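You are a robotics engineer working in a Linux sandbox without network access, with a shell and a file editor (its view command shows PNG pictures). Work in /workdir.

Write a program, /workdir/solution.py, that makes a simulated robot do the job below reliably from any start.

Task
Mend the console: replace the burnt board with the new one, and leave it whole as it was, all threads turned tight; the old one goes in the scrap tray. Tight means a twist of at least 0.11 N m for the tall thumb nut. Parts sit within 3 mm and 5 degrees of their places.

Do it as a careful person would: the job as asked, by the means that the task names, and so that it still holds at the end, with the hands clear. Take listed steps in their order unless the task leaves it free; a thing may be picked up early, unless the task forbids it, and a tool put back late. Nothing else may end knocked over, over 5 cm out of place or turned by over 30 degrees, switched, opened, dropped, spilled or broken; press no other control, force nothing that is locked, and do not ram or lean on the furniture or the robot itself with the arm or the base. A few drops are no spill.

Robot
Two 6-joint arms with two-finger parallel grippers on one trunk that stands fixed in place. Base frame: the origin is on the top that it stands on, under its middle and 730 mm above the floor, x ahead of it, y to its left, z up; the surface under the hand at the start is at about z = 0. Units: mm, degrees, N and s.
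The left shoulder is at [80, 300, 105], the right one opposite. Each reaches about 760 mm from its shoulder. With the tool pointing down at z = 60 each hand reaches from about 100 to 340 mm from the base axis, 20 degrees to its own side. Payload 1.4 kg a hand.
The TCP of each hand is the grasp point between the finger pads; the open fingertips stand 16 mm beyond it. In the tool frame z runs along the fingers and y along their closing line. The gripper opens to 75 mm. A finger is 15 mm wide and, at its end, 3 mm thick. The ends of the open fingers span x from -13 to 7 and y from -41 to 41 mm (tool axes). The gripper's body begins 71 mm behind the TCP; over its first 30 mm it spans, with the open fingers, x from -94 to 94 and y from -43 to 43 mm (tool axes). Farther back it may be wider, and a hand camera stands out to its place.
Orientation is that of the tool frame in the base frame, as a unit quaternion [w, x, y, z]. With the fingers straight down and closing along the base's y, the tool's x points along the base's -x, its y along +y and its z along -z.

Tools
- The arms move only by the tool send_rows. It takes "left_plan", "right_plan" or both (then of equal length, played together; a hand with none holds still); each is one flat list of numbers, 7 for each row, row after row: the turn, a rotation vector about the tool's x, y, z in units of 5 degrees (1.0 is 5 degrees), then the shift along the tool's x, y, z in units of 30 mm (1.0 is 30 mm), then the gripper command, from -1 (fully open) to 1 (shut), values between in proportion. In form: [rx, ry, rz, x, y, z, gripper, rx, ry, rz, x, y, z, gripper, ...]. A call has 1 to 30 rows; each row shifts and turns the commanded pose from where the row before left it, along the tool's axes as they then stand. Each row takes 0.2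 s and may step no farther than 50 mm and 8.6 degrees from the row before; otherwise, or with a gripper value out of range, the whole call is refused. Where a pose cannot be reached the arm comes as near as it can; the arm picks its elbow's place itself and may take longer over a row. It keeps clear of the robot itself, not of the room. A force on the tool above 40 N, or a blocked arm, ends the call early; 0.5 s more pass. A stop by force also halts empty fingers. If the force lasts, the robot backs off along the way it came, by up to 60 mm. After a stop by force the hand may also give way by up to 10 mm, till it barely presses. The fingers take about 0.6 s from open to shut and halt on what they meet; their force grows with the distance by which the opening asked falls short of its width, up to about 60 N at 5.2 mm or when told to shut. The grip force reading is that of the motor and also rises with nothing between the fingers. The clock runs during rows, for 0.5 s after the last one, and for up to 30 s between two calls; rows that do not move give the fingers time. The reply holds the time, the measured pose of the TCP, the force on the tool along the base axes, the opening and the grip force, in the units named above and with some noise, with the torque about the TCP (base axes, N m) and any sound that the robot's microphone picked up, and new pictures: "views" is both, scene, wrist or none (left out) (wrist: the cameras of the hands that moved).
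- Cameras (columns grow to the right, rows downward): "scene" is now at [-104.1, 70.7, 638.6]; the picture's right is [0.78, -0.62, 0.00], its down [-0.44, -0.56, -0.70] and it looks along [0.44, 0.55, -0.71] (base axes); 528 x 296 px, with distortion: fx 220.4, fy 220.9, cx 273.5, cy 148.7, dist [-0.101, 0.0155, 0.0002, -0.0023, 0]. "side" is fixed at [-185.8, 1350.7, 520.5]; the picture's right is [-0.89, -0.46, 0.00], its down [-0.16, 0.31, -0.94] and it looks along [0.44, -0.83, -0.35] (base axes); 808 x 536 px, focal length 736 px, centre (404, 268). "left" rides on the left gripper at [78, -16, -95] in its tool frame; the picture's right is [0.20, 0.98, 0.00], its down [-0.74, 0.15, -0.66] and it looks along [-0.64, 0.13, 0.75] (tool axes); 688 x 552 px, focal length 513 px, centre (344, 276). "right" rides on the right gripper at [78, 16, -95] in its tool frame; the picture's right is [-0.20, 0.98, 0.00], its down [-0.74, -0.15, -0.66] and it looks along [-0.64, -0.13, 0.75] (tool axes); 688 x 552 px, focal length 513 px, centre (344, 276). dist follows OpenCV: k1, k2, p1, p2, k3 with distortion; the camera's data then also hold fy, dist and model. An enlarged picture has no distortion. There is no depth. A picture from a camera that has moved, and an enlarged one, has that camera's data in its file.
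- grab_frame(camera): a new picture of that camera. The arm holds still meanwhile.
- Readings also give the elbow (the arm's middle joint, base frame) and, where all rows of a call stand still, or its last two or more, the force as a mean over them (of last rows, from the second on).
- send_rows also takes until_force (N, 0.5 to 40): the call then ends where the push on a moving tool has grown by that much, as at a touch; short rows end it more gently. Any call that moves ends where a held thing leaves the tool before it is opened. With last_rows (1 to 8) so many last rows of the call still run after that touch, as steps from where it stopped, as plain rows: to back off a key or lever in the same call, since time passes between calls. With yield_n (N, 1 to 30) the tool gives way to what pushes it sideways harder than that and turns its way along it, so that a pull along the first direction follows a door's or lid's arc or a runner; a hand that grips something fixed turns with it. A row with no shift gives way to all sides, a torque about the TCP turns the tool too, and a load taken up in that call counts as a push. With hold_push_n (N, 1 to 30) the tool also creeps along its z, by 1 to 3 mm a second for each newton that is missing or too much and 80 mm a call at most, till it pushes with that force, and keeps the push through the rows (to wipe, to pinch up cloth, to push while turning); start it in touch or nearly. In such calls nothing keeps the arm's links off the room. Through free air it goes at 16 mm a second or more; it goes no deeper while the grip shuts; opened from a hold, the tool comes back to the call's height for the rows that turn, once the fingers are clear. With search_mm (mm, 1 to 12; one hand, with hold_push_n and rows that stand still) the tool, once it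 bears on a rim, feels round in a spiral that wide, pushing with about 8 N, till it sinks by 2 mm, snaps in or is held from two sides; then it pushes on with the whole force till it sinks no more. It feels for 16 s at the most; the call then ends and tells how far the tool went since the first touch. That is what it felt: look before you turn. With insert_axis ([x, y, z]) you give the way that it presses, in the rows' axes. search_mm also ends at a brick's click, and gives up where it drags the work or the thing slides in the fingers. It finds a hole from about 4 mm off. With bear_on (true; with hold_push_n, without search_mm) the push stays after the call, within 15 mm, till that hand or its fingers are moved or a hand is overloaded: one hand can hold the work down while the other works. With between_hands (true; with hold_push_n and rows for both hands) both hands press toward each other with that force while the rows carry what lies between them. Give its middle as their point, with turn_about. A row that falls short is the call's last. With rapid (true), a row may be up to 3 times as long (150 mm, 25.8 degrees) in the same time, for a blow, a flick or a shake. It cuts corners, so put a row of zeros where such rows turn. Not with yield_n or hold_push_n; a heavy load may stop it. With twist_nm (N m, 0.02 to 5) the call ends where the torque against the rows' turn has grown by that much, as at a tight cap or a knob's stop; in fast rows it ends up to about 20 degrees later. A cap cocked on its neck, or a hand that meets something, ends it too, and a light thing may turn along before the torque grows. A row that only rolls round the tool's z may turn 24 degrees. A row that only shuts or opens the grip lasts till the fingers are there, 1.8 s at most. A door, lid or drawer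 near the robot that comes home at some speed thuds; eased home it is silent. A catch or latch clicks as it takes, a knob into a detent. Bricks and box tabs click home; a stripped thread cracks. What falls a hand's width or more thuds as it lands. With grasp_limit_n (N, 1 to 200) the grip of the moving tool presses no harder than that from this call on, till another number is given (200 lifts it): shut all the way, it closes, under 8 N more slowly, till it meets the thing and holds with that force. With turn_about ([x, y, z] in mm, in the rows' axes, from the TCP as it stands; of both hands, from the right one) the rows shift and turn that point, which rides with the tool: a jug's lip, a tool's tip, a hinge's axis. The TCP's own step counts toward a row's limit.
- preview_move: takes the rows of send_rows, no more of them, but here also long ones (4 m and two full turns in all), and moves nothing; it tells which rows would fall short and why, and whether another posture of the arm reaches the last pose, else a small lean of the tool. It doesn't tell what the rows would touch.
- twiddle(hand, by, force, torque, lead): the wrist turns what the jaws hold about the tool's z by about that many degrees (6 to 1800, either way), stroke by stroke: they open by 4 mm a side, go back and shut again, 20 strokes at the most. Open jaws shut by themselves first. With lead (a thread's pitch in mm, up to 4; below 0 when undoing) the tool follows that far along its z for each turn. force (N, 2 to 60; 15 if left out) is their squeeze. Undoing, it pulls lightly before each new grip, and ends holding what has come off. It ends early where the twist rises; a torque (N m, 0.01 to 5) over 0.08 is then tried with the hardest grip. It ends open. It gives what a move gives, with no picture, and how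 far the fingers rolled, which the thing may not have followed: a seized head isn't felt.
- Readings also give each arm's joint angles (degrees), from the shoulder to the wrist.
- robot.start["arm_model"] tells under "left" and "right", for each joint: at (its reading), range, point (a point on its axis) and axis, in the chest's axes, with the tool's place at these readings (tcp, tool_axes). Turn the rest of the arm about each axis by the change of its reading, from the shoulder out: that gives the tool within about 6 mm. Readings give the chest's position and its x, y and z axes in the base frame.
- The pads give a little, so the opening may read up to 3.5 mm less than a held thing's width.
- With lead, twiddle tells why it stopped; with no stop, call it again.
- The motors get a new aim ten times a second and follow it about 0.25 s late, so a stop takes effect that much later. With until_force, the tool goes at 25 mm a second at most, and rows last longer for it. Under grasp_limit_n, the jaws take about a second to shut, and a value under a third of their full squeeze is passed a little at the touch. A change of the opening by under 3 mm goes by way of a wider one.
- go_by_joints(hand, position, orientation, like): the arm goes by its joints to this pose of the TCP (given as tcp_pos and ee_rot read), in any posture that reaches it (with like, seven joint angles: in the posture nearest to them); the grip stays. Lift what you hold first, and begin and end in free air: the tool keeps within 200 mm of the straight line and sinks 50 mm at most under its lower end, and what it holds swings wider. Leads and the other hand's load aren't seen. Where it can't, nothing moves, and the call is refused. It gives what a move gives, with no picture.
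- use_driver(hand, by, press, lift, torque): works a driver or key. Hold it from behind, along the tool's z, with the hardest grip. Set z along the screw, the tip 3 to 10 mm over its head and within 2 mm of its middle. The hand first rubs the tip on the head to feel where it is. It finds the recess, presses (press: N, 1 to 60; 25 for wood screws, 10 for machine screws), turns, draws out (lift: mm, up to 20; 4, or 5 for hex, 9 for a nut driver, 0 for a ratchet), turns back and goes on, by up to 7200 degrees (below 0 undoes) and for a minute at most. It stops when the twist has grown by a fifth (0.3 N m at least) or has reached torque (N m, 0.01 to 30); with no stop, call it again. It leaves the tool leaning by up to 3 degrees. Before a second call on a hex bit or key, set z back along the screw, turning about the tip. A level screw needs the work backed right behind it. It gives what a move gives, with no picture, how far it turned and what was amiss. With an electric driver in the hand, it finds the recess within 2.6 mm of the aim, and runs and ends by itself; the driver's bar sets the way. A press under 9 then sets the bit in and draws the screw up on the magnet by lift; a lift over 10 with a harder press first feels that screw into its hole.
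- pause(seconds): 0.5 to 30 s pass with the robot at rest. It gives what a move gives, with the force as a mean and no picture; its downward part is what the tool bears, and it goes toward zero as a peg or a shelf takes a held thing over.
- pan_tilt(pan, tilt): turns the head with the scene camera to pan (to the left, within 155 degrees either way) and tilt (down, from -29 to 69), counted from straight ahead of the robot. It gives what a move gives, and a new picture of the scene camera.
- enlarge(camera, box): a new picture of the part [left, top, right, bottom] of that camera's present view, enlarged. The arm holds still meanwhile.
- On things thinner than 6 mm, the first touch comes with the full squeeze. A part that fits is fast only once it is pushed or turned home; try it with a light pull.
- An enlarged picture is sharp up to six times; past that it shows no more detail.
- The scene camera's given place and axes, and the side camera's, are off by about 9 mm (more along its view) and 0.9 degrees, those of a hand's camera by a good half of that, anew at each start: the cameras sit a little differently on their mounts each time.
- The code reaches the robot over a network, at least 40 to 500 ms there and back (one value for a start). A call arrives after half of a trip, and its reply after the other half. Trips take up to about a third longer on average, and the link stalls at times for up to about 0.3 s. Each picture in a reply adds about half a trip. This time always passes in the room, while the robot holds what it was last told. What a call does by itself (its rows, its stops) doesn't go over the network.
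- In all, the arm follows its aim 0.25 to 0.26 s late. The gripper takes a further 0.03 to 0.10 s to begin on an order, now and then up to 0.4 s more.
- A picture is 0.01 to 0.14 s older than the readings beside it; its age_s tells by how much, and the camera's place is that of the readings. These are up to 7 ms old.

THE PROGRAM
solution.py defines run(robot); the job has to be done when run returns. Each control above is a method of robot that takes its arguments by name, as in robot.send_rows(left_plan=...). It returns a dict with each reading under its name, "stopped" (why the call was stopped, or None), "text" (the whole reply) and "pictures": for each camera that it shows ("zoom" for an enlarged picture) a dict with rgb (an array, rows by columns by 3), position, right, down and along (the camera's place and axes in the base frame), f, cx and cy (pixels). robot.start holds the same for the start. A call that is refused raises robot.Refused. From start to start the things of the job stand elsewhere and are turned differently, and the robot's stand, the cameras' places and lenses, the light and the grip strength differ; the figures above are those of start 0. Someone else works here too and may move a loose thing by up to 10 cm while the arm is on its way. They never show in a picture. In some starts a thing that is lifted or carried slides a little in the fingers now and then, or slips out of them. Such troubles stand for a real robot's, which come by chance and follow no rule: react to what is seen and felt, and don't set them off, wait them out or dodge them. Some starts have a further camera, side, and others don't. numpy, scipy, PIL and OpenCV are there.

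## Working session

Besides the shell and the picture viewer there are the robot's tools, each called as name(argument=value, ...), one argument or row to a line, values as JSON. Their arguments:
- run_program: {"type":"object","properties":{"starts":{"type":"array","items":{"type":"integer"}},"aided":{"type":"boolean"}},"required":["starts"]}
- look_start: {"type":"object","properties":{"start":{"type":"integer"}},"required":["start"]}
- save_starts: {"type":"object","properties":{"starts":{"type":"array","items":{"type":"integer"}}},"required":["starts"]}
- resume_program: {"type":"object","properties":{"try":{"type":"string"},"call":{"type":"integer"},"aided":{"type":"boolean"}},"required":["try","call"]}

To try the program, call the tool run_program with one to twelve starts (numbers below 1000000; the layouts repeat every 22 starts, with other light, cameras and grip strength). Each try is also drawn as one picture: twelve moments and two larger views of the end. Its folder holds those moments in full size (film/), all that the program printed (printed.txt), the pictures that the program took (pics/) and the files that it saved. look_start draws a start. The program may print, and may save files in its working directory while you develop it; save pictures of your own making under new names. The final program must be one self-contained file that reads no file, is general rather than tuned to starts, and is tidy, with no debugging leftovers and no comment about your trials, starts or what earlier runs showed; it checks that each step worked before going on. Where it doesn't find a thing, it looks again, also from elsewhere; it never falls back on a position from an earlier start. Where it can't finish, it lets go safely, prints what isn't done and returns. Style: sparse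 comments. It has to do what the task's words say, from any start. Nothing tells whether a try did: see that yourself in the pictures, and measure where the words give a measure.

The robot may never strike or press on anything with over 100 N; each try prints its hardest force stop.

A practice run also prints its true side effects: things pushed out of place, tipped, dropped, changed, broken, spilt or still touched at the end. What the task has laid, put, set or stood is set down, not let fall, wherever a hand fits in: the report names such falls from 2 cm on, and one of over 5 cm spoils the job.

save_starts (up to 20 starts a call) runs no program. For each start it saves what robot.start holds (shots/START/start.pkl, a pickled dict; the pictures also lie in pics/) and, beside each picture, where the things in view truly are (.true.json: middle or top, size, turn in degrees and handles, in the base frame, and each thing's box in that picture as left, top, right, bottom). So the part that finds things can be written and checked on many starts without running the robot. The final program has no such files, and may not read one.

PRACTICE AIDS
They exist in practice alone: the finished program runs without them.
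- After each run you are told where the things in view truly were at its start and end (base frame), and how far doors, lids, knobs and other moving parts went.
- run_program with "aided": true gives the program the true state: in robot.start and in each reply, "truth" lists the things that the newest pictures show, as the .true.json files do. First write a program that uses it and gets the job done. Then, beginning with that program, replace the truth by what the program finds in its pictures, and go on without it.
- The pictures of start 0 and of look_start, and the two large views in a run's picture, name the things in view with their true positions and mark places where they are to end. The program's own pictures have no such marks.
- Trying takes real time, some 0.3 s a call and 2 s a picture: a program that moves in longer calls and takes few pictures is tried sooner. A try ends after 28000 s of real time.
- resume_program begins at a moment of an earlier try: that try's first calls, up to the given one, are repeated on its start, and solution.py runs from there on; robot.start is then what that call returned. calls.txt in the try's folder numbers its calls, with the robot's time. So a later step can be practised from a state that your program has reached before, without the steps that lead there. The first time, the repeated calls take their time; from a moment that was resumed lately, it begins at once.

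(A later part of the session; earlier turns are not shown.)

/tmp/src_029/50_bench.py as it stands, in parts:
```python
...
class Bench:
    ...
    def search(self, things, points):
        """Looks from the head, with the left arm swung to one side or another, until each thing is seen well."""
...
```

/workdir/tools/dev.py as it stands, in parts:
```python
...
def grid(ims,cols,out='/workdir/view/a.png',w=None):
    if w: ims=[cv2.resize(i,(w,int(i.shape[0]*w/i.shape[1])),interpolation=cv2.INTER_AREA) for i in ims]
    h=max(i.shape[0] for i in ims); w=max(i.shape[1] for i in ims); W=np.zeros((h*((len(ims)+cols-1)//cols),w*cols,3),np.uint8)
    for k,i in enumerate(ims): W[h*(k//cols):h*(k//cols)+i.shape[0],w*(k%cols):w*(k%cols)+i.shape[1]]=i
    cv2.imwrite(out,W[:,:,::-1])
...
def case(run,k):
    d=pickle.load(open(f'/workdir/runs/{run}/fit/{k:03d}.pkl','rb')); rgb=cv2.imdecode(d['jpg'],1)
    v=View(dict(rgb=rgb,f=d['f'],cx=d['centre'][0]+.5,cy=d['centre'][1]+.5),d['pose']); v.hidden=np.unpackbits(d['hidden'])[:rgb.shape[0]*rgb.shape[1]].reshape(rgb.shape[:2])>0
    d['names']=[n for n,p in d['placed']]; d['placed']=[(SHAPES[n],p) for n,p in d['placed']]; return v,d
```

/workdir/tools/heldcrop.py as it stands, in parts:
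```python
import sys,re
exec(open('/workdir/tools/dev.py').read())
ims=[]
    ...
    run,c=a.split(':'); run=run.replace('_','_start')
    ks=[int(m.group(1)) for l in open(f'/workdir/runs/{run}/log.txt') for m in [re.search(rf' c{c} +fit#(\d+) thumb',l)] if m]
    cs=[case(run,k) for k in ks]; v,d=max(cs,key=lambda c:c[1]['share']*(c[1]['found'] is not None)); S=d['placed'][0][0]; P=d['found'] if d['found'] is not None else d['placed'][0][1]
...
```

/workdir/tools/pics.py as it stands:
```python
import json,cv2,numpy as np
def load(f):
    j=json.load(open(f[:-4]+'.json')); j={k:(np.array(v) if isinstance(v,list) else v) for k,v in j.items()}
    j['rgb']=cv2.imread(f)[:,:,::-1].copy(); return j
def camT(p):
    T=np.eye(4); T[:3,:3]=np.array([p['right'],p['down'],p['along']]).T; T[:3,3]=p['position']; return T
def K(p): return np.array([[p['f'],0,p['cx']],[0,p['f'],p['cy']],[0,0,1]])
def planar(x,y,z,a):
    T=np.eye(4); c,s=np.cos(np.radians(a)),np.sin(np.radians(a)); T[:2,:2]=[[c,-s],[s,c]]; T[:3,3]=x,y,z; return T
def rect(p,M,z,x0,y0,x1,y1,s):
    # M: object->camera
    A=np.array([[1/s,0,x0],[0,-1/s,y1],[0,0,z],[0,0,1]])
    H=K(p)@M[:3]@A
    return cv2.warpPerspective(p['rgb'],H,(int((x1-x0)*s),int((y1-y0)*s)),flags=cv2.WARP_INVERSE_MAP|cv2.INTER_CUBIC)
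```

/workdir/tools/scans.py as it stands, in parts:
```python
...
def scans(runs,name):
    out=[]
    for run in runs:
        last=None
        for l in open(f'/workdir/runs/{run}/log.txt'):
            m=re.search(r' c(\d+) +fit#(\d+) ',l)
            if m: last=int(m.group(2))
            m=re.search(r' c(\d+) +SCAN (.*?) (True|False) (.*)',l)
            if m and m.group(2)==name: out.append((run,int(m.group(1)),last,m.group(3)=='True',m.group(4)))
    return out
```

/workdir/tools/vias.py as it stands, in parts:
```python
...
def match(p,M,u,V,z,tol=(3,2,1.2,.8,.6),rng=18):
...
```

```bash
cd /workdir && export OMP_NUM_THREADS=1; cat > tools/story.py <<'E'
import re,sys
# story.py run [from_call to_call] : condensed events
run=sys.argv[1].replace('_','_start'); a,b=(int(x) for x in (sys.argv[2:4] or (0,9999))); last=''; n=0
for l in open(f'/workdir/runs/{run}/log.txt'):
    m=re.search(r' c(\d+) +(.*)',l)
    if not m or not a<=int(m[1])<=b: continue
    t=m[2]
    if not re.match(r'STEP|INJ|SCAN|TROUBLE|PINCH|PLACE|CLASP|MISFIT|> (bring|search|give)|spot \w+ ?\w* \[|touch (None|[4-9]|\d\d)',t): continue
    t=re.sub(r"\['.*",'',t); t=re.sub(r'\s+',' ',t).replace('array','').replace('thumb ','').replace('. ',' ')
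    t=re.sub(r'SCAN (.*) False.*',r'SCAN \1 no',t); t=re.sub(r'(\d)\.\d',r'\1',t) if not t.startswith('spot') else t
    if t==last: n+=1; continue
    print(f'(x{n+1})'*(n>0),f'c{m[1]} {t[:110]}',end=' |'); last=t; n=0
print()
E
for s in 178 181 174; do echo "== $s"; python3 tools/story.py 029_$s 150 420; done
```

```text
== 178
 c165 PLACE nut [315 345 6 109] tilt 0 lean 0 | c165 INJECTED drop nut 4 10 | c167 TROUBLE the nut has slipped from the fingers  | c171 SCAN nut no |(x3) c175 > search  | c181 spot nut [252 -45.6 6 96.7] 0.37 | c185 spot nut [458.8 510.8 6 92.7] 0.58 | c190 spot nut [349.9 275.8 6.1 105.5] 0.64 | c192 spot nut [262.5 -86.3 6 96.7] 0.4 | c194 spot nut [523.6 278.1 6 97.8] 0.57 | c199 spot nut [254.1 -42.2 6 96.8] 0.37 | c203 spot nut [352.8 312.6 6 97 ] 0.44 | c208 spot nut [459.3 509.3 6 89.6] 0.58 | c210 spot nut [278.6 -10.3 6 102.2] 0.71 | c212 SCAN nut no |(x3) c216 > search  | c224 spot nut [351 311.8 6 101.8] 0.45 | c226 spot nut [458.4 509.3 6 104.4] 0.57 | c231 spot nut [257.3 -36.7 6 102.3] 0.37 | c235 spot nut [525.2 281.9 6 103.3] 0.58 | c244 spot nut [458.1 511 6 94.5] 0.58 | c249 spot nut [276.4 -2.1 6 104.8] 0.71 | c251 SCAN nut no |(x3) c255 TROUBLE the hand does not find the nut  | c259 SCAN nut no |(x3) c263 > search  | c271 spot nut [ 495.7 -130.8 6 105.8] 0.67 | c274 SCAN nut no |(x3) c278 > search  | c286 spot nut [ 340.4 -283.3 6 98.9] 0.66 | c288 spot nut [ 339.6 -281.7 6 102.6] 0.67 | c293 spot nut [284.9 -33.4 6 110.4] 0.65 | c295 spot nut [ 445.6 -127.8 6 105.8] 0.63 | c297 spot nut [ 531.9 -164.9 6 114.6] 0.63 | c304 spot nut [ 336.4 -280.3 6 106.4] 0.64 | c306 spot nut [ 444.4 -134 6 97.5] 0.62 | c311 spot nut [273 -7.5 6 98.9] 0.64 | c313 spot nut [ 351.9 -285.5 6 98.9] 0.64 | c315 spot nut [ 343.1 -280.9 6 108.5] 0.64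 | c317 SCAN nut no |(x3) c321 TROUBLE the hand does not find the nut  | c325 SCAN nut no |(x3) c329 > search  | c335 spot nut [ 497.2 -131.7 6 105.2] 0.62 | c337 spot nut [ 339.8 -282 6 96.9] 0.67 | c340 SCAN nut no |(x3) c344 > search  | c350 spot nut [ 445.2 -128.8 6 95.2] 0.64 | c352 spot nut [ 495.4 -129.9 6 89.6] 0.64 | c354 spot nut [ 532.6 -165.7 6 102 ] 0.62 | c359 spot nut [ 532.1 -165.3 6 107.1] 0.63 | c361 spot nut [ 339.6 -281.3 6 87.1] 0.68 | c363 SCAN nut no |(x3) c367 TROUBLE the hand does not find the nut  | c371 SCAN nut no |(x3) c375 > search  | c381 spot nut [ 522.5 -179.4 6 80 ] 0.6 | c383 spot nut [ 495 -131.1 6 89.7] 0.66 | c385 spot nut [ 446.1 -129 6 82.8] 0.61 | c390 spot nut [ 343 -281.6 6 84.6] 0.64 | c392 spot nut [ 445.2 -127 6 87.2] 0.64 | c394 spot nut [ 444.4 -128.1 6 89.4] 0.63 | c399 spot nut [ 445 -127.1 6 90.3] 0.63 | c401 spot nut [ 339.4 -282.7 6 83.2] 0.66 | c403 spot nut [ 534.4 -167.6 6 87.1] 0.63 | c408 spot nut [ 394.5 -180.2 6 95.7] 0.65 | c410 spot nut [ 350.2 -281.5 6 94.6] 0.63 | c412 spot nut [ 338.9 -278.6 6 90.6] 0.64 | c414 SCAN nut no |(x3) c418 > search  |
== 181
 c162 PLACE nut [255 345 6 76] tilt 0 lean 0 | c162 INJECTED drop nut 6 8 | c164 TROUBLE the nut has slipped from the fingers  | c168 SCAN nut no |(x3) c172 > search  | c177 spot nut [340.7 325.2 6 76 ] 0.7 | c179 SCAN nut True tilt 79 dir -58 [301 291 20] | c179 STEP 3 undo the nut | c180 PINCH nut (([305, 285, 34, -60, 14, -24]), 'w 18 theta 49 room -0', ([-4, 0, 14])) | c184 SCAN nut no |(x3) c188 > search  | c196 spot nut [339.2 327.3 6 -49 ] 0.72 | c198 SCAN nut no |(x3) c202 > search  | c210 spot nut [338.9 327.6 6 -42.9] 0.73 | c212 SCAN nut True tilt 79 dir -59 [301 291 20] | c213 PINCH nut (([306, 283, 31, -58, 15, -24]), 'w 18 theta 49 room -0', ([-1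, -0, 15])) | c217 SCAN nut no |(x3) c221 > search  | c229 spot nut [339.4 327.6 6 -50.3] 0.71 | c231 SCAN nut no |(x3) c235 > search  | c243 spot nut [339.7 328.1 6 -46.8] 0.72 | c245 SCAN nut no |(x3) c249 TROUBLE the hand does not find the nut  | c249 STEP 3 undo the nut | c253 SCAN nut no |(x3) c257 > search  | c265 spot nut [315.2 -37.8 6 -46.8] 0.37 | c267 spot nut [337.7 327.5 6 -44.3] 0.7 | c269 SCAN nut no |(x3) c273 > search  | c281 spot nut [312.6 -34 6 -44.3] 0.37 | c283 spot nut [297.1 379.4 6 -44.3] 0.38 | c288 spot nut [312 303.3 6 -44 ] 0.73 | c290 SCAN nut no |(x2) c294 SCAN nut True tilt 80 dir -89 [300 293 22] | c295 PINCH nut (([299, 284, 32, -93, -1, -28]), 'w 19 theta 51 room -0', ([-0, 0, 15])) | c299 SCAN nut no |(x3) c303 > search  | c311 spot nut [306 -37.6 6 -89 ] 0.37 | c313 spot nut [294.4 381.2 6 -89 ] 0.38 | c318 spot nut [311.8 303 6 -88 ] 0.71 | c320 SCAN nut no |(x3) c324 > search  | c341 spot nut [316.7 -37.3 6 -88.1] 0.37 | c343 spot nut [359.2 313.6 6 -89.4] 0.72 | c345 SCAN nut no |(x2) c349 SCAN nut True tilt 80 dir -86 [300 289 21] | c350 PINCH nut (([300, 282, 30, -88, 0, -28]), 'w 18 theta 50 room -0', ([-0, 0, 13])) | c354 SCAN nut no |(x3) c358 > search  | c366 spot nut [306.3 -33.4 6 -88 ] 0.37 | c368 spot nut [ 357.9 314.1 6 -101.4] 0.75 | c370 SCAN nut no |(x2) c374 SCAN nut True tilt 80 dir -84 [299 290 21] | c375 PINCH nut (([300, 283, 34, -80, 4, -28]), 'w 18 theta 50 room -0', ([-4, 0, 13])) | c378 PINCH nut (([297, 289, 31, 76, 8 , 33]), 'w 18 theta 43 room -1', ([-1, -0, 10])) | c382 SCAN nut no |(x2) c386 SCAN nut True tilt 81 dir -89 [300 293 21] | c387 PINCH nut (([299, 283, 34, 79, -5, -28]), 'w 19 theta 51 room -0', ([-2, 0, 16])) | c391 SCAN nut no |(x3) c395 > search  | c403 spot nut [ 358.8 314.2 6 -108.8] 0.72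 | c405 SCAN nut no |(x2) c409 SCAN nut True tilt 81 dir -83 [300 291 22] | c410 PINCH nut (([301 , 285 , 35, -72, 8, -27]), 'w 19 theta 51 room -0', ([-4, -1, 13])) | c414 SCAN nut no |(x3) c418 > search  |
== 174
 c162 PLACE nut [240 135 6 69] tilt 0 lean 0 | c162 INJECTED drop nut 3 12 | c164 TROUBLE the nut has slipped from the fingers  | c168 SCAN nut True tilt 80 dir -110 [313 243 20] | c168 STEP 3 undo the nut | c169 PINCH nut (([ 312, 240, 33, -108, -10, -32]), 'w 18 theta 43 room -0', ([-5, -0, 8])) | c172 PINCH nut (([ 302, 243, 34, -112 , 10, 26]), 'w 18 theta 50 room 1', ([-4, -0, 12])) | c179 PINCH nut (([ 308, 240, 32, -100, 4 , 21]), 'w 20 theta 61 room 0', ([-1, 0, 18])) | c182 PINCH nut (([304, 234, 31, -29, -24, 14]), 'w 18 theta 51 room -0', ([-1, 0, 16])) | c184 PINCH nut (([320, 247, 39, 58, 11, 18]), 'w 18 theta 59 room 1', ([-4, 0, 19 ])) | c187 PINCH nut (([295, 245, 32, -24 , -26, 11]), 'w 19 theta 53 room 0', ([-1, -0, 18])) | c191 SCAN nut True tilt 80 dir 163 [315 238 20] | c192 PINCH nut (([308, 240, 31, -16, -27, 8]), 'w 18 theta 50 room -0', ([-2, 0, 13])) | c195 PINCH nut (([ 313, 231, 35, -105, -9 , -33]), 'w 20 theta 47 room -0', ([-3, 0, 17])) | c207 CLASP nut True False 20 | c213 PLACE nut [224 122 7 -98] tilt 14 lean 32 | c231 SCAN nut True tilt 79 dir 163 [229 111 12 ] | c231 STEP 4 put the burnt board in the scrap tray | c245 CLASP burnt board False True 19 |(x2) c267 INJECTED drop burnt board 6 11 | c269 TROUBLE the burnt board has slipped from the fingers  | c273 SCAN burnt board no |(x3) c277 > search  | c283 spot burnt board [ 85.8 657.1 6 -167.7] 0.45 | c285 spot burnt board [ 419.1 -29.5 6 -120.1] 0.47 | c287 spot burnt board [ 316.7 243.3 6 -110.4] 0.44 | c292 spot burnt board [ 36.2 201.7 6 146.8] 0.49 | c294 spot burnt board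 [147.9 185.5 6 118 ] 0.46 | c296 spot burnt board [306 279.4 6 42.4] 0.47 | c301 spot burnt board [334.3 192.9 6 -96.2] 0.45 | c303 spot burnt board [325.3 240.6 6 -16.6] 0.45 | c305 spot burnt board [309.8 235.9 6 -29.4] 0.46 | c310 spot burnt board [122.4 248.7 6 4.4] 0.54 | c312 spot burnt board [363.8 212 6 107.2] 0.46 | c314 spot burnt board [293.6 272.2 6 -38.4] 0.48 | c316 SCAN burnt board no |(x3) c320 > search  | c326 spot burnt board [523.9 559.6 6 4.4] 0.52 | c328 spot burnt board [ 17 616.7 6 110.6] 0.44 | c330 spot burnt board [423.5 -7 6 98.6] 0.47 | c335 spot burnt board [ 34.7 204.4 6 142.5] 0.48 | c337 spot burnt board [372.7 207.4 6 -22.3] 0.45 | c339 spot burnt board [303.8 268.4 6 -27.7] 0.47 | c346 spot burnt board [524.5 555.4 6 4.9] 0.5 | c348 spot burnt board [ 117.7 -22.6 6 -165.4] 0.46 | c353 spot burnt board [121.5 249.8 6 2.7] 0.54 | c355 spot burnt board [365 238.1 6 157.9] 0.45 | c357 spot burnt board [305.9 232.2 6 -23.2] 0.47 | c359 SCAN burnt board no |(x3) c363 TROUBLE the hand does not find the burnt board  | c367 SCAN burnt board no |(x3) c371 > search  | c377 spot burnt board [ 86.4 646.9 6 142.7] 0.44 | c379 spot burnt board [406 132.5 6 -24.8] 0.45 | c381 spot burnt board [323.2 209.5 6 -91.5] 0.47 | c386 spot burnt board [ 48.2 213.4 6 151.1] 0.49 | c388 spot burnt board [ 151.9 64 6 -173.1] 0.45 | c390 spot burnt board [132.8 117.7 6 109.8] 0.46 | c395 spot burnt board [369.7 202.7 6 -35.4] 0.45 | c397 spot burnt board [318.1 238 6 -89.5] 0.47 | c399 spot burnt board [321.2 230.4 6 -25.9] 0.46 | c404 spot burnt board [113.4 241.4 6 90.6] 0.54 | c406 spot burnt board [355.9 247.4 6 88.5] 0.45 | c408 spot burnt board [284.1 269.1 6 -30.3] 0.48 | c410 SCAN burnt board no |(x3) c414 > search  | c420 spot burnt board [ 79.2 642.9 6 -75.1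] 0.46 |
```

```bash
cd /workdir && export OMP_NUM_THREADS=1; cat > tools/pic.py <<'E'
import sys,glob,re,cv2,numpy as np
exec(open('/workdir/tools/dev.py').read())
# pic.py cols width run:call ... : the picture taken in that call
ims=[]
for a in sys.argv[3:]:
    run,c=a.split(':'); run=run.replace('_','_start')
    ks=[int(m.group(1)) for l in open(f'/workdir/runs/{run}/log.txt') for m in [re.search(rf' c{c} +fit#(\d+) ',l)] if m]
    v,d=case(run,ks[0]); im=(255*(v.rgb/255.)**.7).astype(np.uint8).copy()
    cv2.putText(im,f'{a} #{ks[0]}',(5,540),0,.9,(255,255,0),2); ims.append(im)
grid(ims,int(sys.argv[1]),w=int(sys.argv[2]))
E
python3 tools/pic.py 4 500 029_178:171 029_178:173 029_178:175 029_181:168 029_181:170 029_181:179 029_181:181 029_181:184 029_174:273 029_174:275 029_174:277 029_174:168
```

```text
Traceback (most recent call last):
  File "/workdir/tools/pic.py", line 8, in <module>
    v,d=case(run,ks[0]); im=(255*(v.rgb/255.)**.7).astype(np.uint8).copy()
                 ~~^^^
IndexError: list index out of range
```

View /workdir/view/a.png

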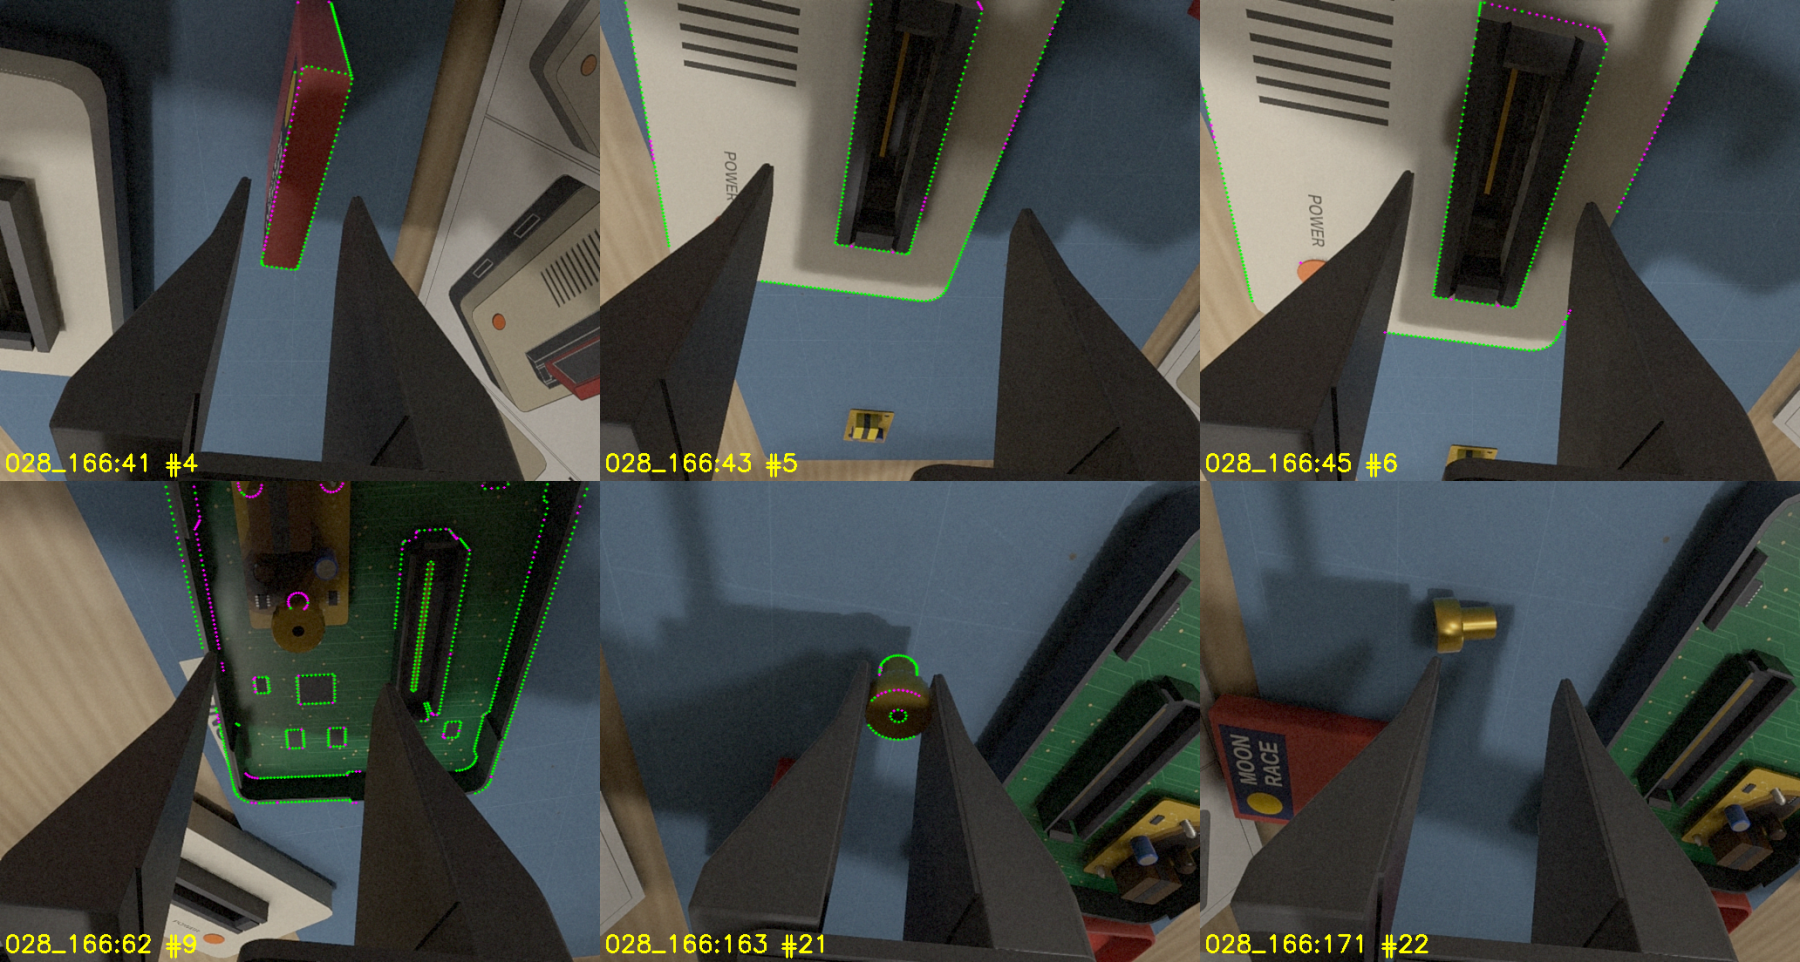

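```bash
cd /workdir && export OMP_NUM_THREADS=1; cat > tools/pic.py <<'E'
import sys,glob,re,cv2,numpy as np
exec(open('/workdir/tools/dev.py').read())
# pic.py cols width run:call ... : the first picture taken in or after that call
ims=[]
for a in sys.argv[3:]:
    run,c=a.split(':'); run=run.replace('_','_start')
    ks=[(int(m[1]),int(m[2])) for l in open(f'/workdir/runs/{run}/log.txt') for m in [re.search(r' c(\d+) +fit#(\d+) ',l)] if m and int(m[1])>=int(c)]
    v,d=case(run,ks[0][1]); im=(255*(v.rgb/255.)**.7).astype(np.uint8).copy()
    cv2.putText(im,f'{run[-3:]}:{ks[0][0]} #{ks[0][1]}',(5,540),0,.9,(255,255,0),2); ims.append(im)
grid(ims,int(sys.argv[1]),w=int(sys.argv[2]))
E
python3 tools/pic.py 4 500 029_178:171 029_178:173 029_178:175 029_181:168 029_181:170 029_181:179 029_181:181 029_181:184 029_174:273 029_174:275 029_174:277 029_174:168
```

```text
(no output)
```

View /workdir/view/a.png

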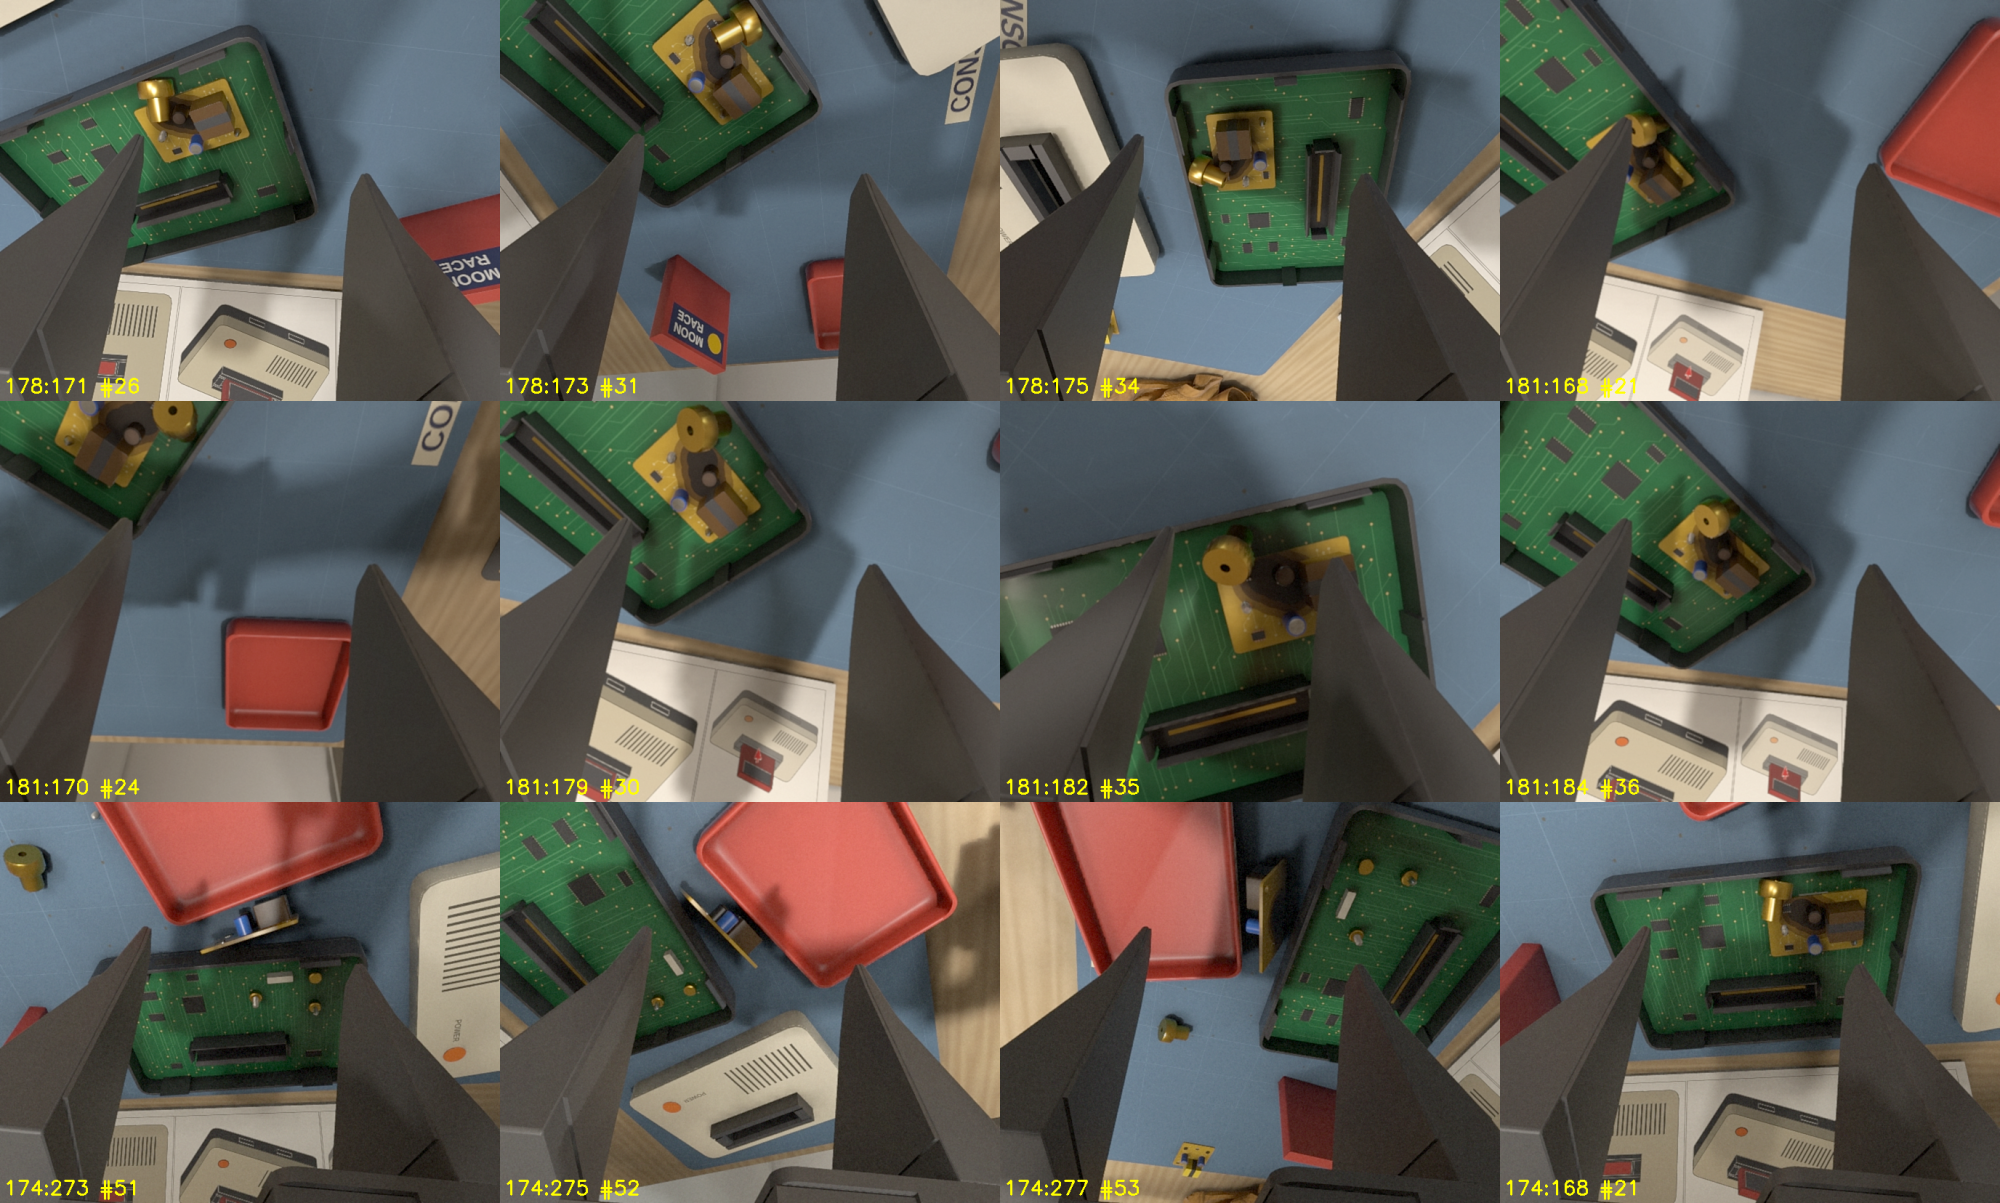

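```bash
cd /workdir && export OMP_NUM_THREADS=1; for s in 171 175 179; do echo "== $s"; c=$(grep -m1 "STEP 6" runs/029_start$s/log.txt | sed 's/.* c\([0-9]*\) .*/\1/'); python3 tools/story.py 029_$s $c $((c+330)) | cut -c1-3300; done
```

```text
== 171
 c403 MISFIT new board [ 0 -0 0 -0 0 -0 ] | c403 STEP 6 turn the nut tight | c403 > bring nut | c404 PINCH nut (([268, 317, 25, -30, 18, -11 ]), 'w 18 theta 60 room 2', ([-3, 0, 8])) | c414 CLASP nut True False 18 |
== 175
 c342 MISFIT new board [ 0 0 0 -0 0 0] | c342 STEP 6 turn the nut tight | c342 > bring nut | c343 PINCH nut (([308 , 306 , 28, 69, -7, -20]), 'w 17 theta 59 room -0', ([-6, 0, 12])) | c347 SCAN nut True tilt 80 dir 156 [304 313 21] | c347 > bring nut | c348 PINCH nut (([299, 315, 32 , -31, -29, 17]), 'w 18 theta 43 room -0', ([-2, 0, 11])) | c350 > bring nut | c351 PINCH nut (([319, 347, 30, 58, 15, 24]), 'w 19 theta 50 room -1', ([5, 0, 8])) | c353 > bring nut | c354 PINCH nut (([296, 301 , 34, 69, -11, -32]), 'w 18 theta 43 room 0', ([-4, 0, 13])) | c365 CLASP nut True False 18 | c368 PLACE nut [ 435 135 6 -116] tilt 1 lean 42 | c368 INJECTED drop nut 7 17 | c370 TROUBLE the nut has slipped from the fingers  | c374 SCAN nut no |(x3) c378 > search  | c384 spot nut [ 525.2 -151.5 6 -114.3] 0.58 | c386 spot nut [ 426.8 539.3 6 -129.3] 0.57 | c388 spot nut [ 529.2 -150.3 6 -118.2] 0.58 | c393 spot nut [ 267.5 472.7 6 -118.9] 0.73 | c395 SCAN nut no |(x3) c399 > search  | c404 spot nut [ 412.1 -249.1 6 -114.2] 0.62 | c406 spot nut [ 398.9 -166.6 6 -117.1] 0.62 | c408 spot nut [ 504.3 -131.6 6 -121.5] 0.6 | c413 spot nut [ 516 263 6 -114.6] 0.58 | c415 spot nut [ 266.7 474.1 6 -119.2] 0.74 | c417 SCAN nut no |(x3) c421 TROUBLE the hand does not find the nut  | c425 SCAN nut True tilt 80 dir 111 [290 488 19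 ] | c425 STEP 6 turn the nut tight | c425 > bring nut | c426 PINCH nut (([288, 493, 24, -58, -18, 29]), 'w 19 theta 44 room -10', ([ 2, -1, 9])) | c430 SCAN nut no |(x3) c434 > search  | c439 spot nut [289.2 301.3 6 120 ] 0.73 | c441 SCAN nut no |(x2) c445 SCAN nut True tilt 80 dir -95 [292 303 20] | c445 > bring nut | c446 PINCH nut (([292, 301, 31, -96, -2, -21]), 'w 18 theta 58 room -0', ([-1, 0, 9])) | c462 SCAN nut True tilt 80 dir -90 [291 306 21] | c462 > bring nut | c463 PINCH nut (([291, 299, 34, -87, 1, -28]), 'w 18 theta 50 room -0', ([-3, -0, 12])) | c478 SCAN nut True tilt 79 dir -93 [291 306 22] | c478 > bring nut | c479 PINCH nut (([290, 299, 32 , -96, -2, -21]), 'w 18 theta 57 room -0', ([ 0 , 0, 14])) | c489 CLASP nut True False 18 | c494 PLACE nut [450 259 8 -98] tilt 25 lean 32 | c500 touch 1139116432285949 | c507 SCAN nut True tilt 80 dir -91 [393 269 22] | c507 > bring nut | c507 PINCH nut (([393, 256, 37, -94, -1, -21]), 'w 18 theta 58 room 1', ([-4, -0, 20])) | c515 CLASP nut True False 18 | c519 PLACE nut [464 303 7 -83] tilt 16 lean 42 | c520 TROUBLE the nut has slipped from the fingers  | c524 SCAN nut True tilt 80 dir -64 [427 282 12] | c524 STEP 6 turn the nut tight | c524 > bring nut | c524 PINCH nut (([427, 281, 24, -5, -0 , -0 ]), 'w 26 theta 80 room 2', ([-2, -0, 12])) | c537 SCAN nut True tilt 80 dir -89 [430 292 12] | c537 > bring nut | c537 PINCH nut (([431, 283, 26, 98, 4, -34]), 'w 18 theta 44 room -0', ([-5, 0 , 14])) | c554 SCAN nut True tilt 80 dir -94 [429 289 12] | c554 > bring nut | c554 PINCH nut (([429, 275, 26, 85, -2, -28]), 'w 18 theta 50 room -1', ([-3, 0, 21])) | c570 CLASP nut True False 18 | c574 PLACE nut [464 301 6 -75] tilt 7 lean 42 | c587 SCAN nut True tilt 81 dir -81 [435 296 13] | c587 > bring nut | c587 PINCH nut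 (([437, 282, 27 , -80, 5, -34 ]), 'w 18 theta 44 room 3', ([-4, -0 , 20])) | c604 SCAN nut True tilt 80 dir -81 [434 296 12] | c604 > bring nut | c604 PINCH nut (([436, 281,
== 179
 c272 MISFIT new board [-0 -0 0 -0 -0 0] | c272 STEP 6 turn the nut tight | c282 INJECTED drop nut 7 14 | c284 TROUBLE the nut has slipped from the fingers  | c288 SCAN nut True tilt 81 dir 102 [294 328 12] | c288 STEP 6 turn the nut tight | c288 > bring nut | c289 PINCH nut (([294 , 331, 26 , 103, -6, 27]), 'w 18 theta 51 room 3', ([-5 , -0, 9])) | c291 > bring nut | c292 PINCH nut (([270, 343, 25, 95, -2, 28]), 'w 19 theta 52 room 3', ([-4, 1, 12])) | c302 CLASP nut True False 19 | c312 PLACE nut [297 387 8 36] tilt 20 lean 32 | c318 touch 1270655639807896 | c325 SCAN nut True tilt 80 dir 33 [311 404 12] | c325 > bring nut | c326 PINCH nut (([319, 410, 24, 41, 21, 19 ]), 'w 19 theta 50 room 1', ([-2, -0, 16])) | c328 > bring nut | c329 PINCH nut (([303, 406, 25, 17, 27, 8]), 'w 20 theta 51 room 3', ([-4 , 1, 14])) | c346 SCAN nut True tilt 79 dir 29 [310 402 12] | c346 > bring nut | c347 PINCH nut (([317, 406, 25, 41, 21, 19 ]), 'w 19 theta 50 room 3', ([-3, -0, 15])) | c349 > bring nut | c350 PINCH nut (([298, 403, 27, 31, 18, 11]), 'w 18 theta 58 room 2', ([-5, 1, 9])) | c359 CLASP nut False False 18 | c359 > bring nut | c359 PINCH nut (([304, 401, 26, 27, 19 , 10 ]), 'w 18 theta 57 room 3', ([-4, 0, 12])) | c367 CLASP nut True False 18 | c388 PLACE nut [ 347 1 7 -141] tilt 15 lean 42 | c405 SCAN nut True tilt 0 dir 125 [335 -6 19] | c543 MISFIT nut [0 0 0 0 0 0] | c543 STEP 7 put the top shell on | c563 TROUBLE the console has been moved  | c563 PLACE top shell [195 90 6 -75] tilt 0 lean 0 | c574 STEP 7 put the top shell on | c592 TROUBLE the console has been moved  | c592 PLACE top shell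 [195 90 6 -75] tilt 0 lean 0 | c599 touch 4113768806265085 |
```

```bash
cd /workdir && cat src/60_job.py
```

```text
# The job

SWING = 102
THREAD = 4.2
TWIST = 0.17
SHELL_SHIFTS = [(0, 0), (2.5, 0), (-2.5, 0), (0, 2.5), (0, -2.5), (3, 3), (-3, -3), (3, -3), (-3, 3)]


class Repair(Handler):
    def survey(self):
        arm, shell, points = self.left, self.shell, [(300, 20), (300, 420)]
        arm.calibrate()
        self.search([shell], points)
        guess = shell.pose
        self.hunt(arm, shell)
        error = (shell.pose - guess)[:2, 3]
        if norm(error) < 50:
            self.head_error = at(*error) @ self.head_error
        for seen in self.grounds.values():
            seen[:] = False
        self.search([self.new, self.tray], points)
        self.glance(120, 120)
        self.outline_mat()
        shell.spot = self.free_spot(shell, shell.pose, lambda pose: self.flips(arm, shell, raised(pose, 20), shell.pose))

    def set_aside(self, thing):
        self.grab(thing, anyhow=True)
        self.lift(self.left)
        self.put_aside(self.left)

    def face_nut(self, roll):
        """Takes the nut's seat, which is at the top of the thread, to be turned so that the hand holds it at this roll."""
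        nut = self.nut
        nut.seat = at(*nut.seat[:3, 3], self.left.polar(self.seat_of(nut))[1] + roll - yaw_of(self.base.pose))
        self.move(self.base, self.base.pose)

    def stroke(self, axis, angle, rise=0.0, **options):
        """Turns the held nut about the upright axis of a pose."""
        arm, count = self.left, int(abs(angle) / 7.5) + 1
        now = inv(axis) @ arm.tool @ arm.in_hand
        start = at(z=now[2, 3], yaw=yaw_of(now)) @ inv(arm.in_hand)
        path = [arm.posture(axis @ at(z=share * rise, yaw=share * angle) @ start) for share in np.arange(1, count + 1) / count]
        return arm.follow(path, learn=0, **options)

    def regrip(self, roll):
        """Lets go of the nut on its stud, swings back and takes it again."""
        arm, nut = self.left, self.nut
        self.face_nut(roll)
        arm.relax()
        arm.held = None
        arm.grip(38)
        arm.go(raised(arm.tool, 8), step=8, learn=0)
        path = arm.line([raised(nut.pose @ nut.grasp(0), 8)], turn=18)
        arm.follow(path + path[-1:], rapid=True, learn=0)
        moved = self.see(arm, self.base)
        if moved is not None and moved < 8:
            self.face_nut(roll)
            arm.go(nut.pose @ nut.grasp(0), step=4)
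            arm.settle(nut.pose @ nut.grasp(0), 1.3, 3)
            if self.clasp(arm, nut, Hold(nut.grasp(0), nut.width, True)):
                return
        arm.go(raised(arm.tool, 25), step=8)
        self.grab(nut)

    def nut_comes_off(self):
        arm = self.left
        rise = -arm.push(-7)
        if rise > 2 or arm.force[2] > -4:
            rise -= arm.push(-7)
        return rise > 6

    def unscrew(self):
        arm, nut = self.left, self.nut
        if not nut.seated:
            return self.set_aside(nut)
        self.face_nut(-SWING)
        self.grab(nut)
        for _ in range(30):
            self.stroke(level(arm.tool @ arm.in_hand), SWING - arm.roll(arm.tool), 2.5)
            if self.nut_comes_off():
                nut.seated = False
                return self.put_aside(arm)
            self.regrip(-SWING)
        raise Trouble('the thumb nut does not come off')

    def place_in_tray(self):
        """A pose for the burnt board in the tray, as near its middle as the hand can get."""
        arm, tray, lie = self.left, self.tray, self.righted(self.left, 15)
        outward = at(yaw=arm.polar(tray.pose)[1])[:3, 0]
        for shift in (0, 12, 20):
            poses = [at(*tray.pose[:3, 3] + shift * outward + 4 * UP, yaw_of(tray.pose) + turn) for turn in range(0, 360, 30)]
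            poses.sort(key=lambda pose: abs(arm.roll(pose @ lie @ inv(arm.in_hand))) + 200 * abs((inv(tray.pose) @ pose)[0, 1]))
            for pose in poses @ lie:
                if tray.covers(apply(pose, self.old.bulk), -9).all() and arm.reaches(pose @ inv(arm.in_hand)):
                    return pose
        raise Trouble('the scrap tray is out of reach')

    def scrapped(self):
        return self.tray.covers(self.old.middle, -15) and self.old.middle[2] < MAT_TOP + 21

    def scrap(self):
        arm, old, tray = self.left, self.old, self.tray
        self.hunt(arm, tray)
        if self.scrapped():
            return
        self.grab(old, anyhow=True)
        self.lift(arm)
        self.find(arm, tray, lambda: raised(self.place_in_tray() @ inv(arm.in_hand), 36))
        if not self.set_down(arm, self.place_in_tray()) or not self.scrapped():
            raise Trouble('the burnt board does not lie in the tray')

    def fetch(self, thing):
        self.grab(thing, self.seat_of(thing))
        self.lift(self.left)

    def press(self, depth):
        """Sinks the held thing onto its seat and presses; tells how far above the seat it stays."""
        arm = self.left
        goal = self.seat_of(arm.held) @ inv(arm.in_hand)
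        arm.go(raised(goal, -depth), step=2, learn=0, rest=3)
        return arm.tool[2, 3] - goal[2, 3]

    def snaps(self):
        self.left.sound = ''
        for depth in (18, 26):
            if self.press(depth) < 5 and 'snap' in self.left.sound:
                return True
        return False

    def check(self, thing, within, sunk=0.0):
        """Lets go of a part that has gone in, and sees that it sits right."""
        arm = self.left
        thing.seated = True
        self.release(arm)
        for _ in range(3):
            off = self.misfit(arm, thing, sunk)
            if off is not None and (abs(off) < within).all():
                return
            arm.go(raised(arm.tool @ at(12), 8))
        thing.seated, thing.lost = False, True
        raise Trouble(f'the {thing.name} does not sit right')

    def fit_board(self):
        self.fetch(self.new)
        self.insert(lambda: self.press(4) < 2.5)
        self.check(self.new, [2, 2, 2.5, 3, 3, 3])

    def nut_catches(self):
        arm = self.left
        arm.push(3)
        self.stroke(level(arm.tool @ arm.in_hand), -SWING - arm.roll(arm.tool), -4, rest=2, twist_nm=0.1)
        return not self.nut_comes_off()

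    def tighten(self, idle):
        """One stroke on the nut; tells whether it has got tight. idle gathers the torque that the wrist reads by itself."""
        arm = self.left
        arm.push(3)
        axis = level(arm.tool @ arm.in_hand)
        stopped = self.stroke(axis, -SWING - arm.roll(arm.tool), -4, rest=2, twist_nm=0.1)
        if not stopped and len(idle) < 7:
            idle.append(arm.torque)
        elif stopped or arm.torque > np.median(idle) + 0.1:
            twists = [0, 0]
            while arm.roll(arm.tool) > -SWING - 5 and len(twists) < 60:
                self.stroke(axis, -5, rest=2)
                twists.append(arm.torque - np.median(idle))
                if np.mean(twists[-3:]) > TWIST:
                    return True
        return False

    def start_nut(self):
        nut = self.nut
        self.grab(nut)
        self.lift(self.left)
        self.face_nut(SWING)
        self.insert(self.nut_catches)
        nut.seated = True
        self.regrip(SWING)

    def fasten(self):
        arm, nut = self.left, self.nut
        if nut.seated:
            self.face_nut(SWING)
            self.grab(nut)
        else:
            self.start_nut()
        idle = [0.05]
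        for _ in range(25):
            if self.tighten(idle):
                return self.check(nut, [3, 3, 2.2, 3, 3, 180], THREAD)
            self.regrip(SWING)
        raise Trouble('the thumb nut does not get tight')

    def close_shell(self):
        """The shell hides the base, so the empty hand first measures the base from the very pose that it will come back to."""
        arm, shell, base = self.left, self.shell, self.base
        if shell.covers(apply(base.pose, base.bulk), 0).any():
            self.set_aside(shell)
        flips = self.flips(arm, shell, shell.pose, self.seat_of(shell)) or self.flips(arm, shell, self.seat_of(shell)) or [0]
        arm.opening = 75
        self.find(arm, base, lambda: raised(self.seat_of(shell) @ shell.grasp(flips[0]), 15))
        arm.go(raised(self.seat_of(shell) @ shell.grasp(flips[0]), 4), step=5)
        self.see(arm, base)
        known, bend = base.pose, arm.bend
        self.fetch(shell)
        self.find(arm, base, lambda: self.above_seat(64, y=-90))
        if norm(gap_between(known, base.pose)[[0, 1, 5]]) > 11:
            raise Trouble('the console has been moved')
        arm.bend = bend
        self.move(base, known)
        self.travel(arm, self.above_seat(20))
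        for shift in SHELL_SHIFTS:
            self.move(base, known @ at(*shift))
            if self.feel_in(self.snaps):
                return self.check(shell, [10, 10, 4, 3, 3, 4])
        raise Trouble('the top shell does not snap on')

    def insert_cartridge(self):
        self.fetch(self.cartridge)
        self.insert(self.snaps)
        self.check(self.cartridge, [3, 3, 2.5, 4, 4, 4])

    def steps(self):
        return [
            ('find the parts', self.survey),
            ('take the cartridge out', lambda: self.set_aside(self.cartridge)),
            ('take the top shell off', lambda: self.set_aside(self.shell)),
            ('undo the thumb nut', self.unscrew),
            ('put the burnt board in the scrap tray', self.scrap),
            ('fit the new board', self.fit_board),
            ('turn the thumb nut tight', self.fasten),
            ('put the top shell on', self.close_shell),
            ('put the cartridge in', self.insert_cartridge),
            ('take the hands away', lambda: self.rest(self.left)),
        ]

    def attempt(self, step):
        """Does a step, beginning it again after trouble; gives the last trouble if it doesn't succeed."""
        trouble = None
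        for _ in range(6):
            try:
                if trouble:
                    self.regroup()
                step()
                return None
            except (Trouble, self.robot.Refused) as error:
                trouble = error
        return trouble

    def give_up(self):
        for arm in (self.right, self.left):
            with suppress(Trouble, self.robot.Refused):
                if arm.held and not arm.held.seated:
                    self.put_aside(arm)
            with suppress(Trouble, self.robot.Refused):
                if arm.held:
                    arm.touch(arm.tool, 150)
                    self.release(arm)
                self.rest(arm)


def run(robot):
    job = Repair(robot)
    steps = job.steps()
    for number, (_, step) in enumerate(steps):
        trouble = job.attempt(step)
        if trouble:
            job.give_up()
            print(f'Stopped because {trouble}. Not done: {"; ".join(name for name, _ in steps[number:])}.')
            return
```

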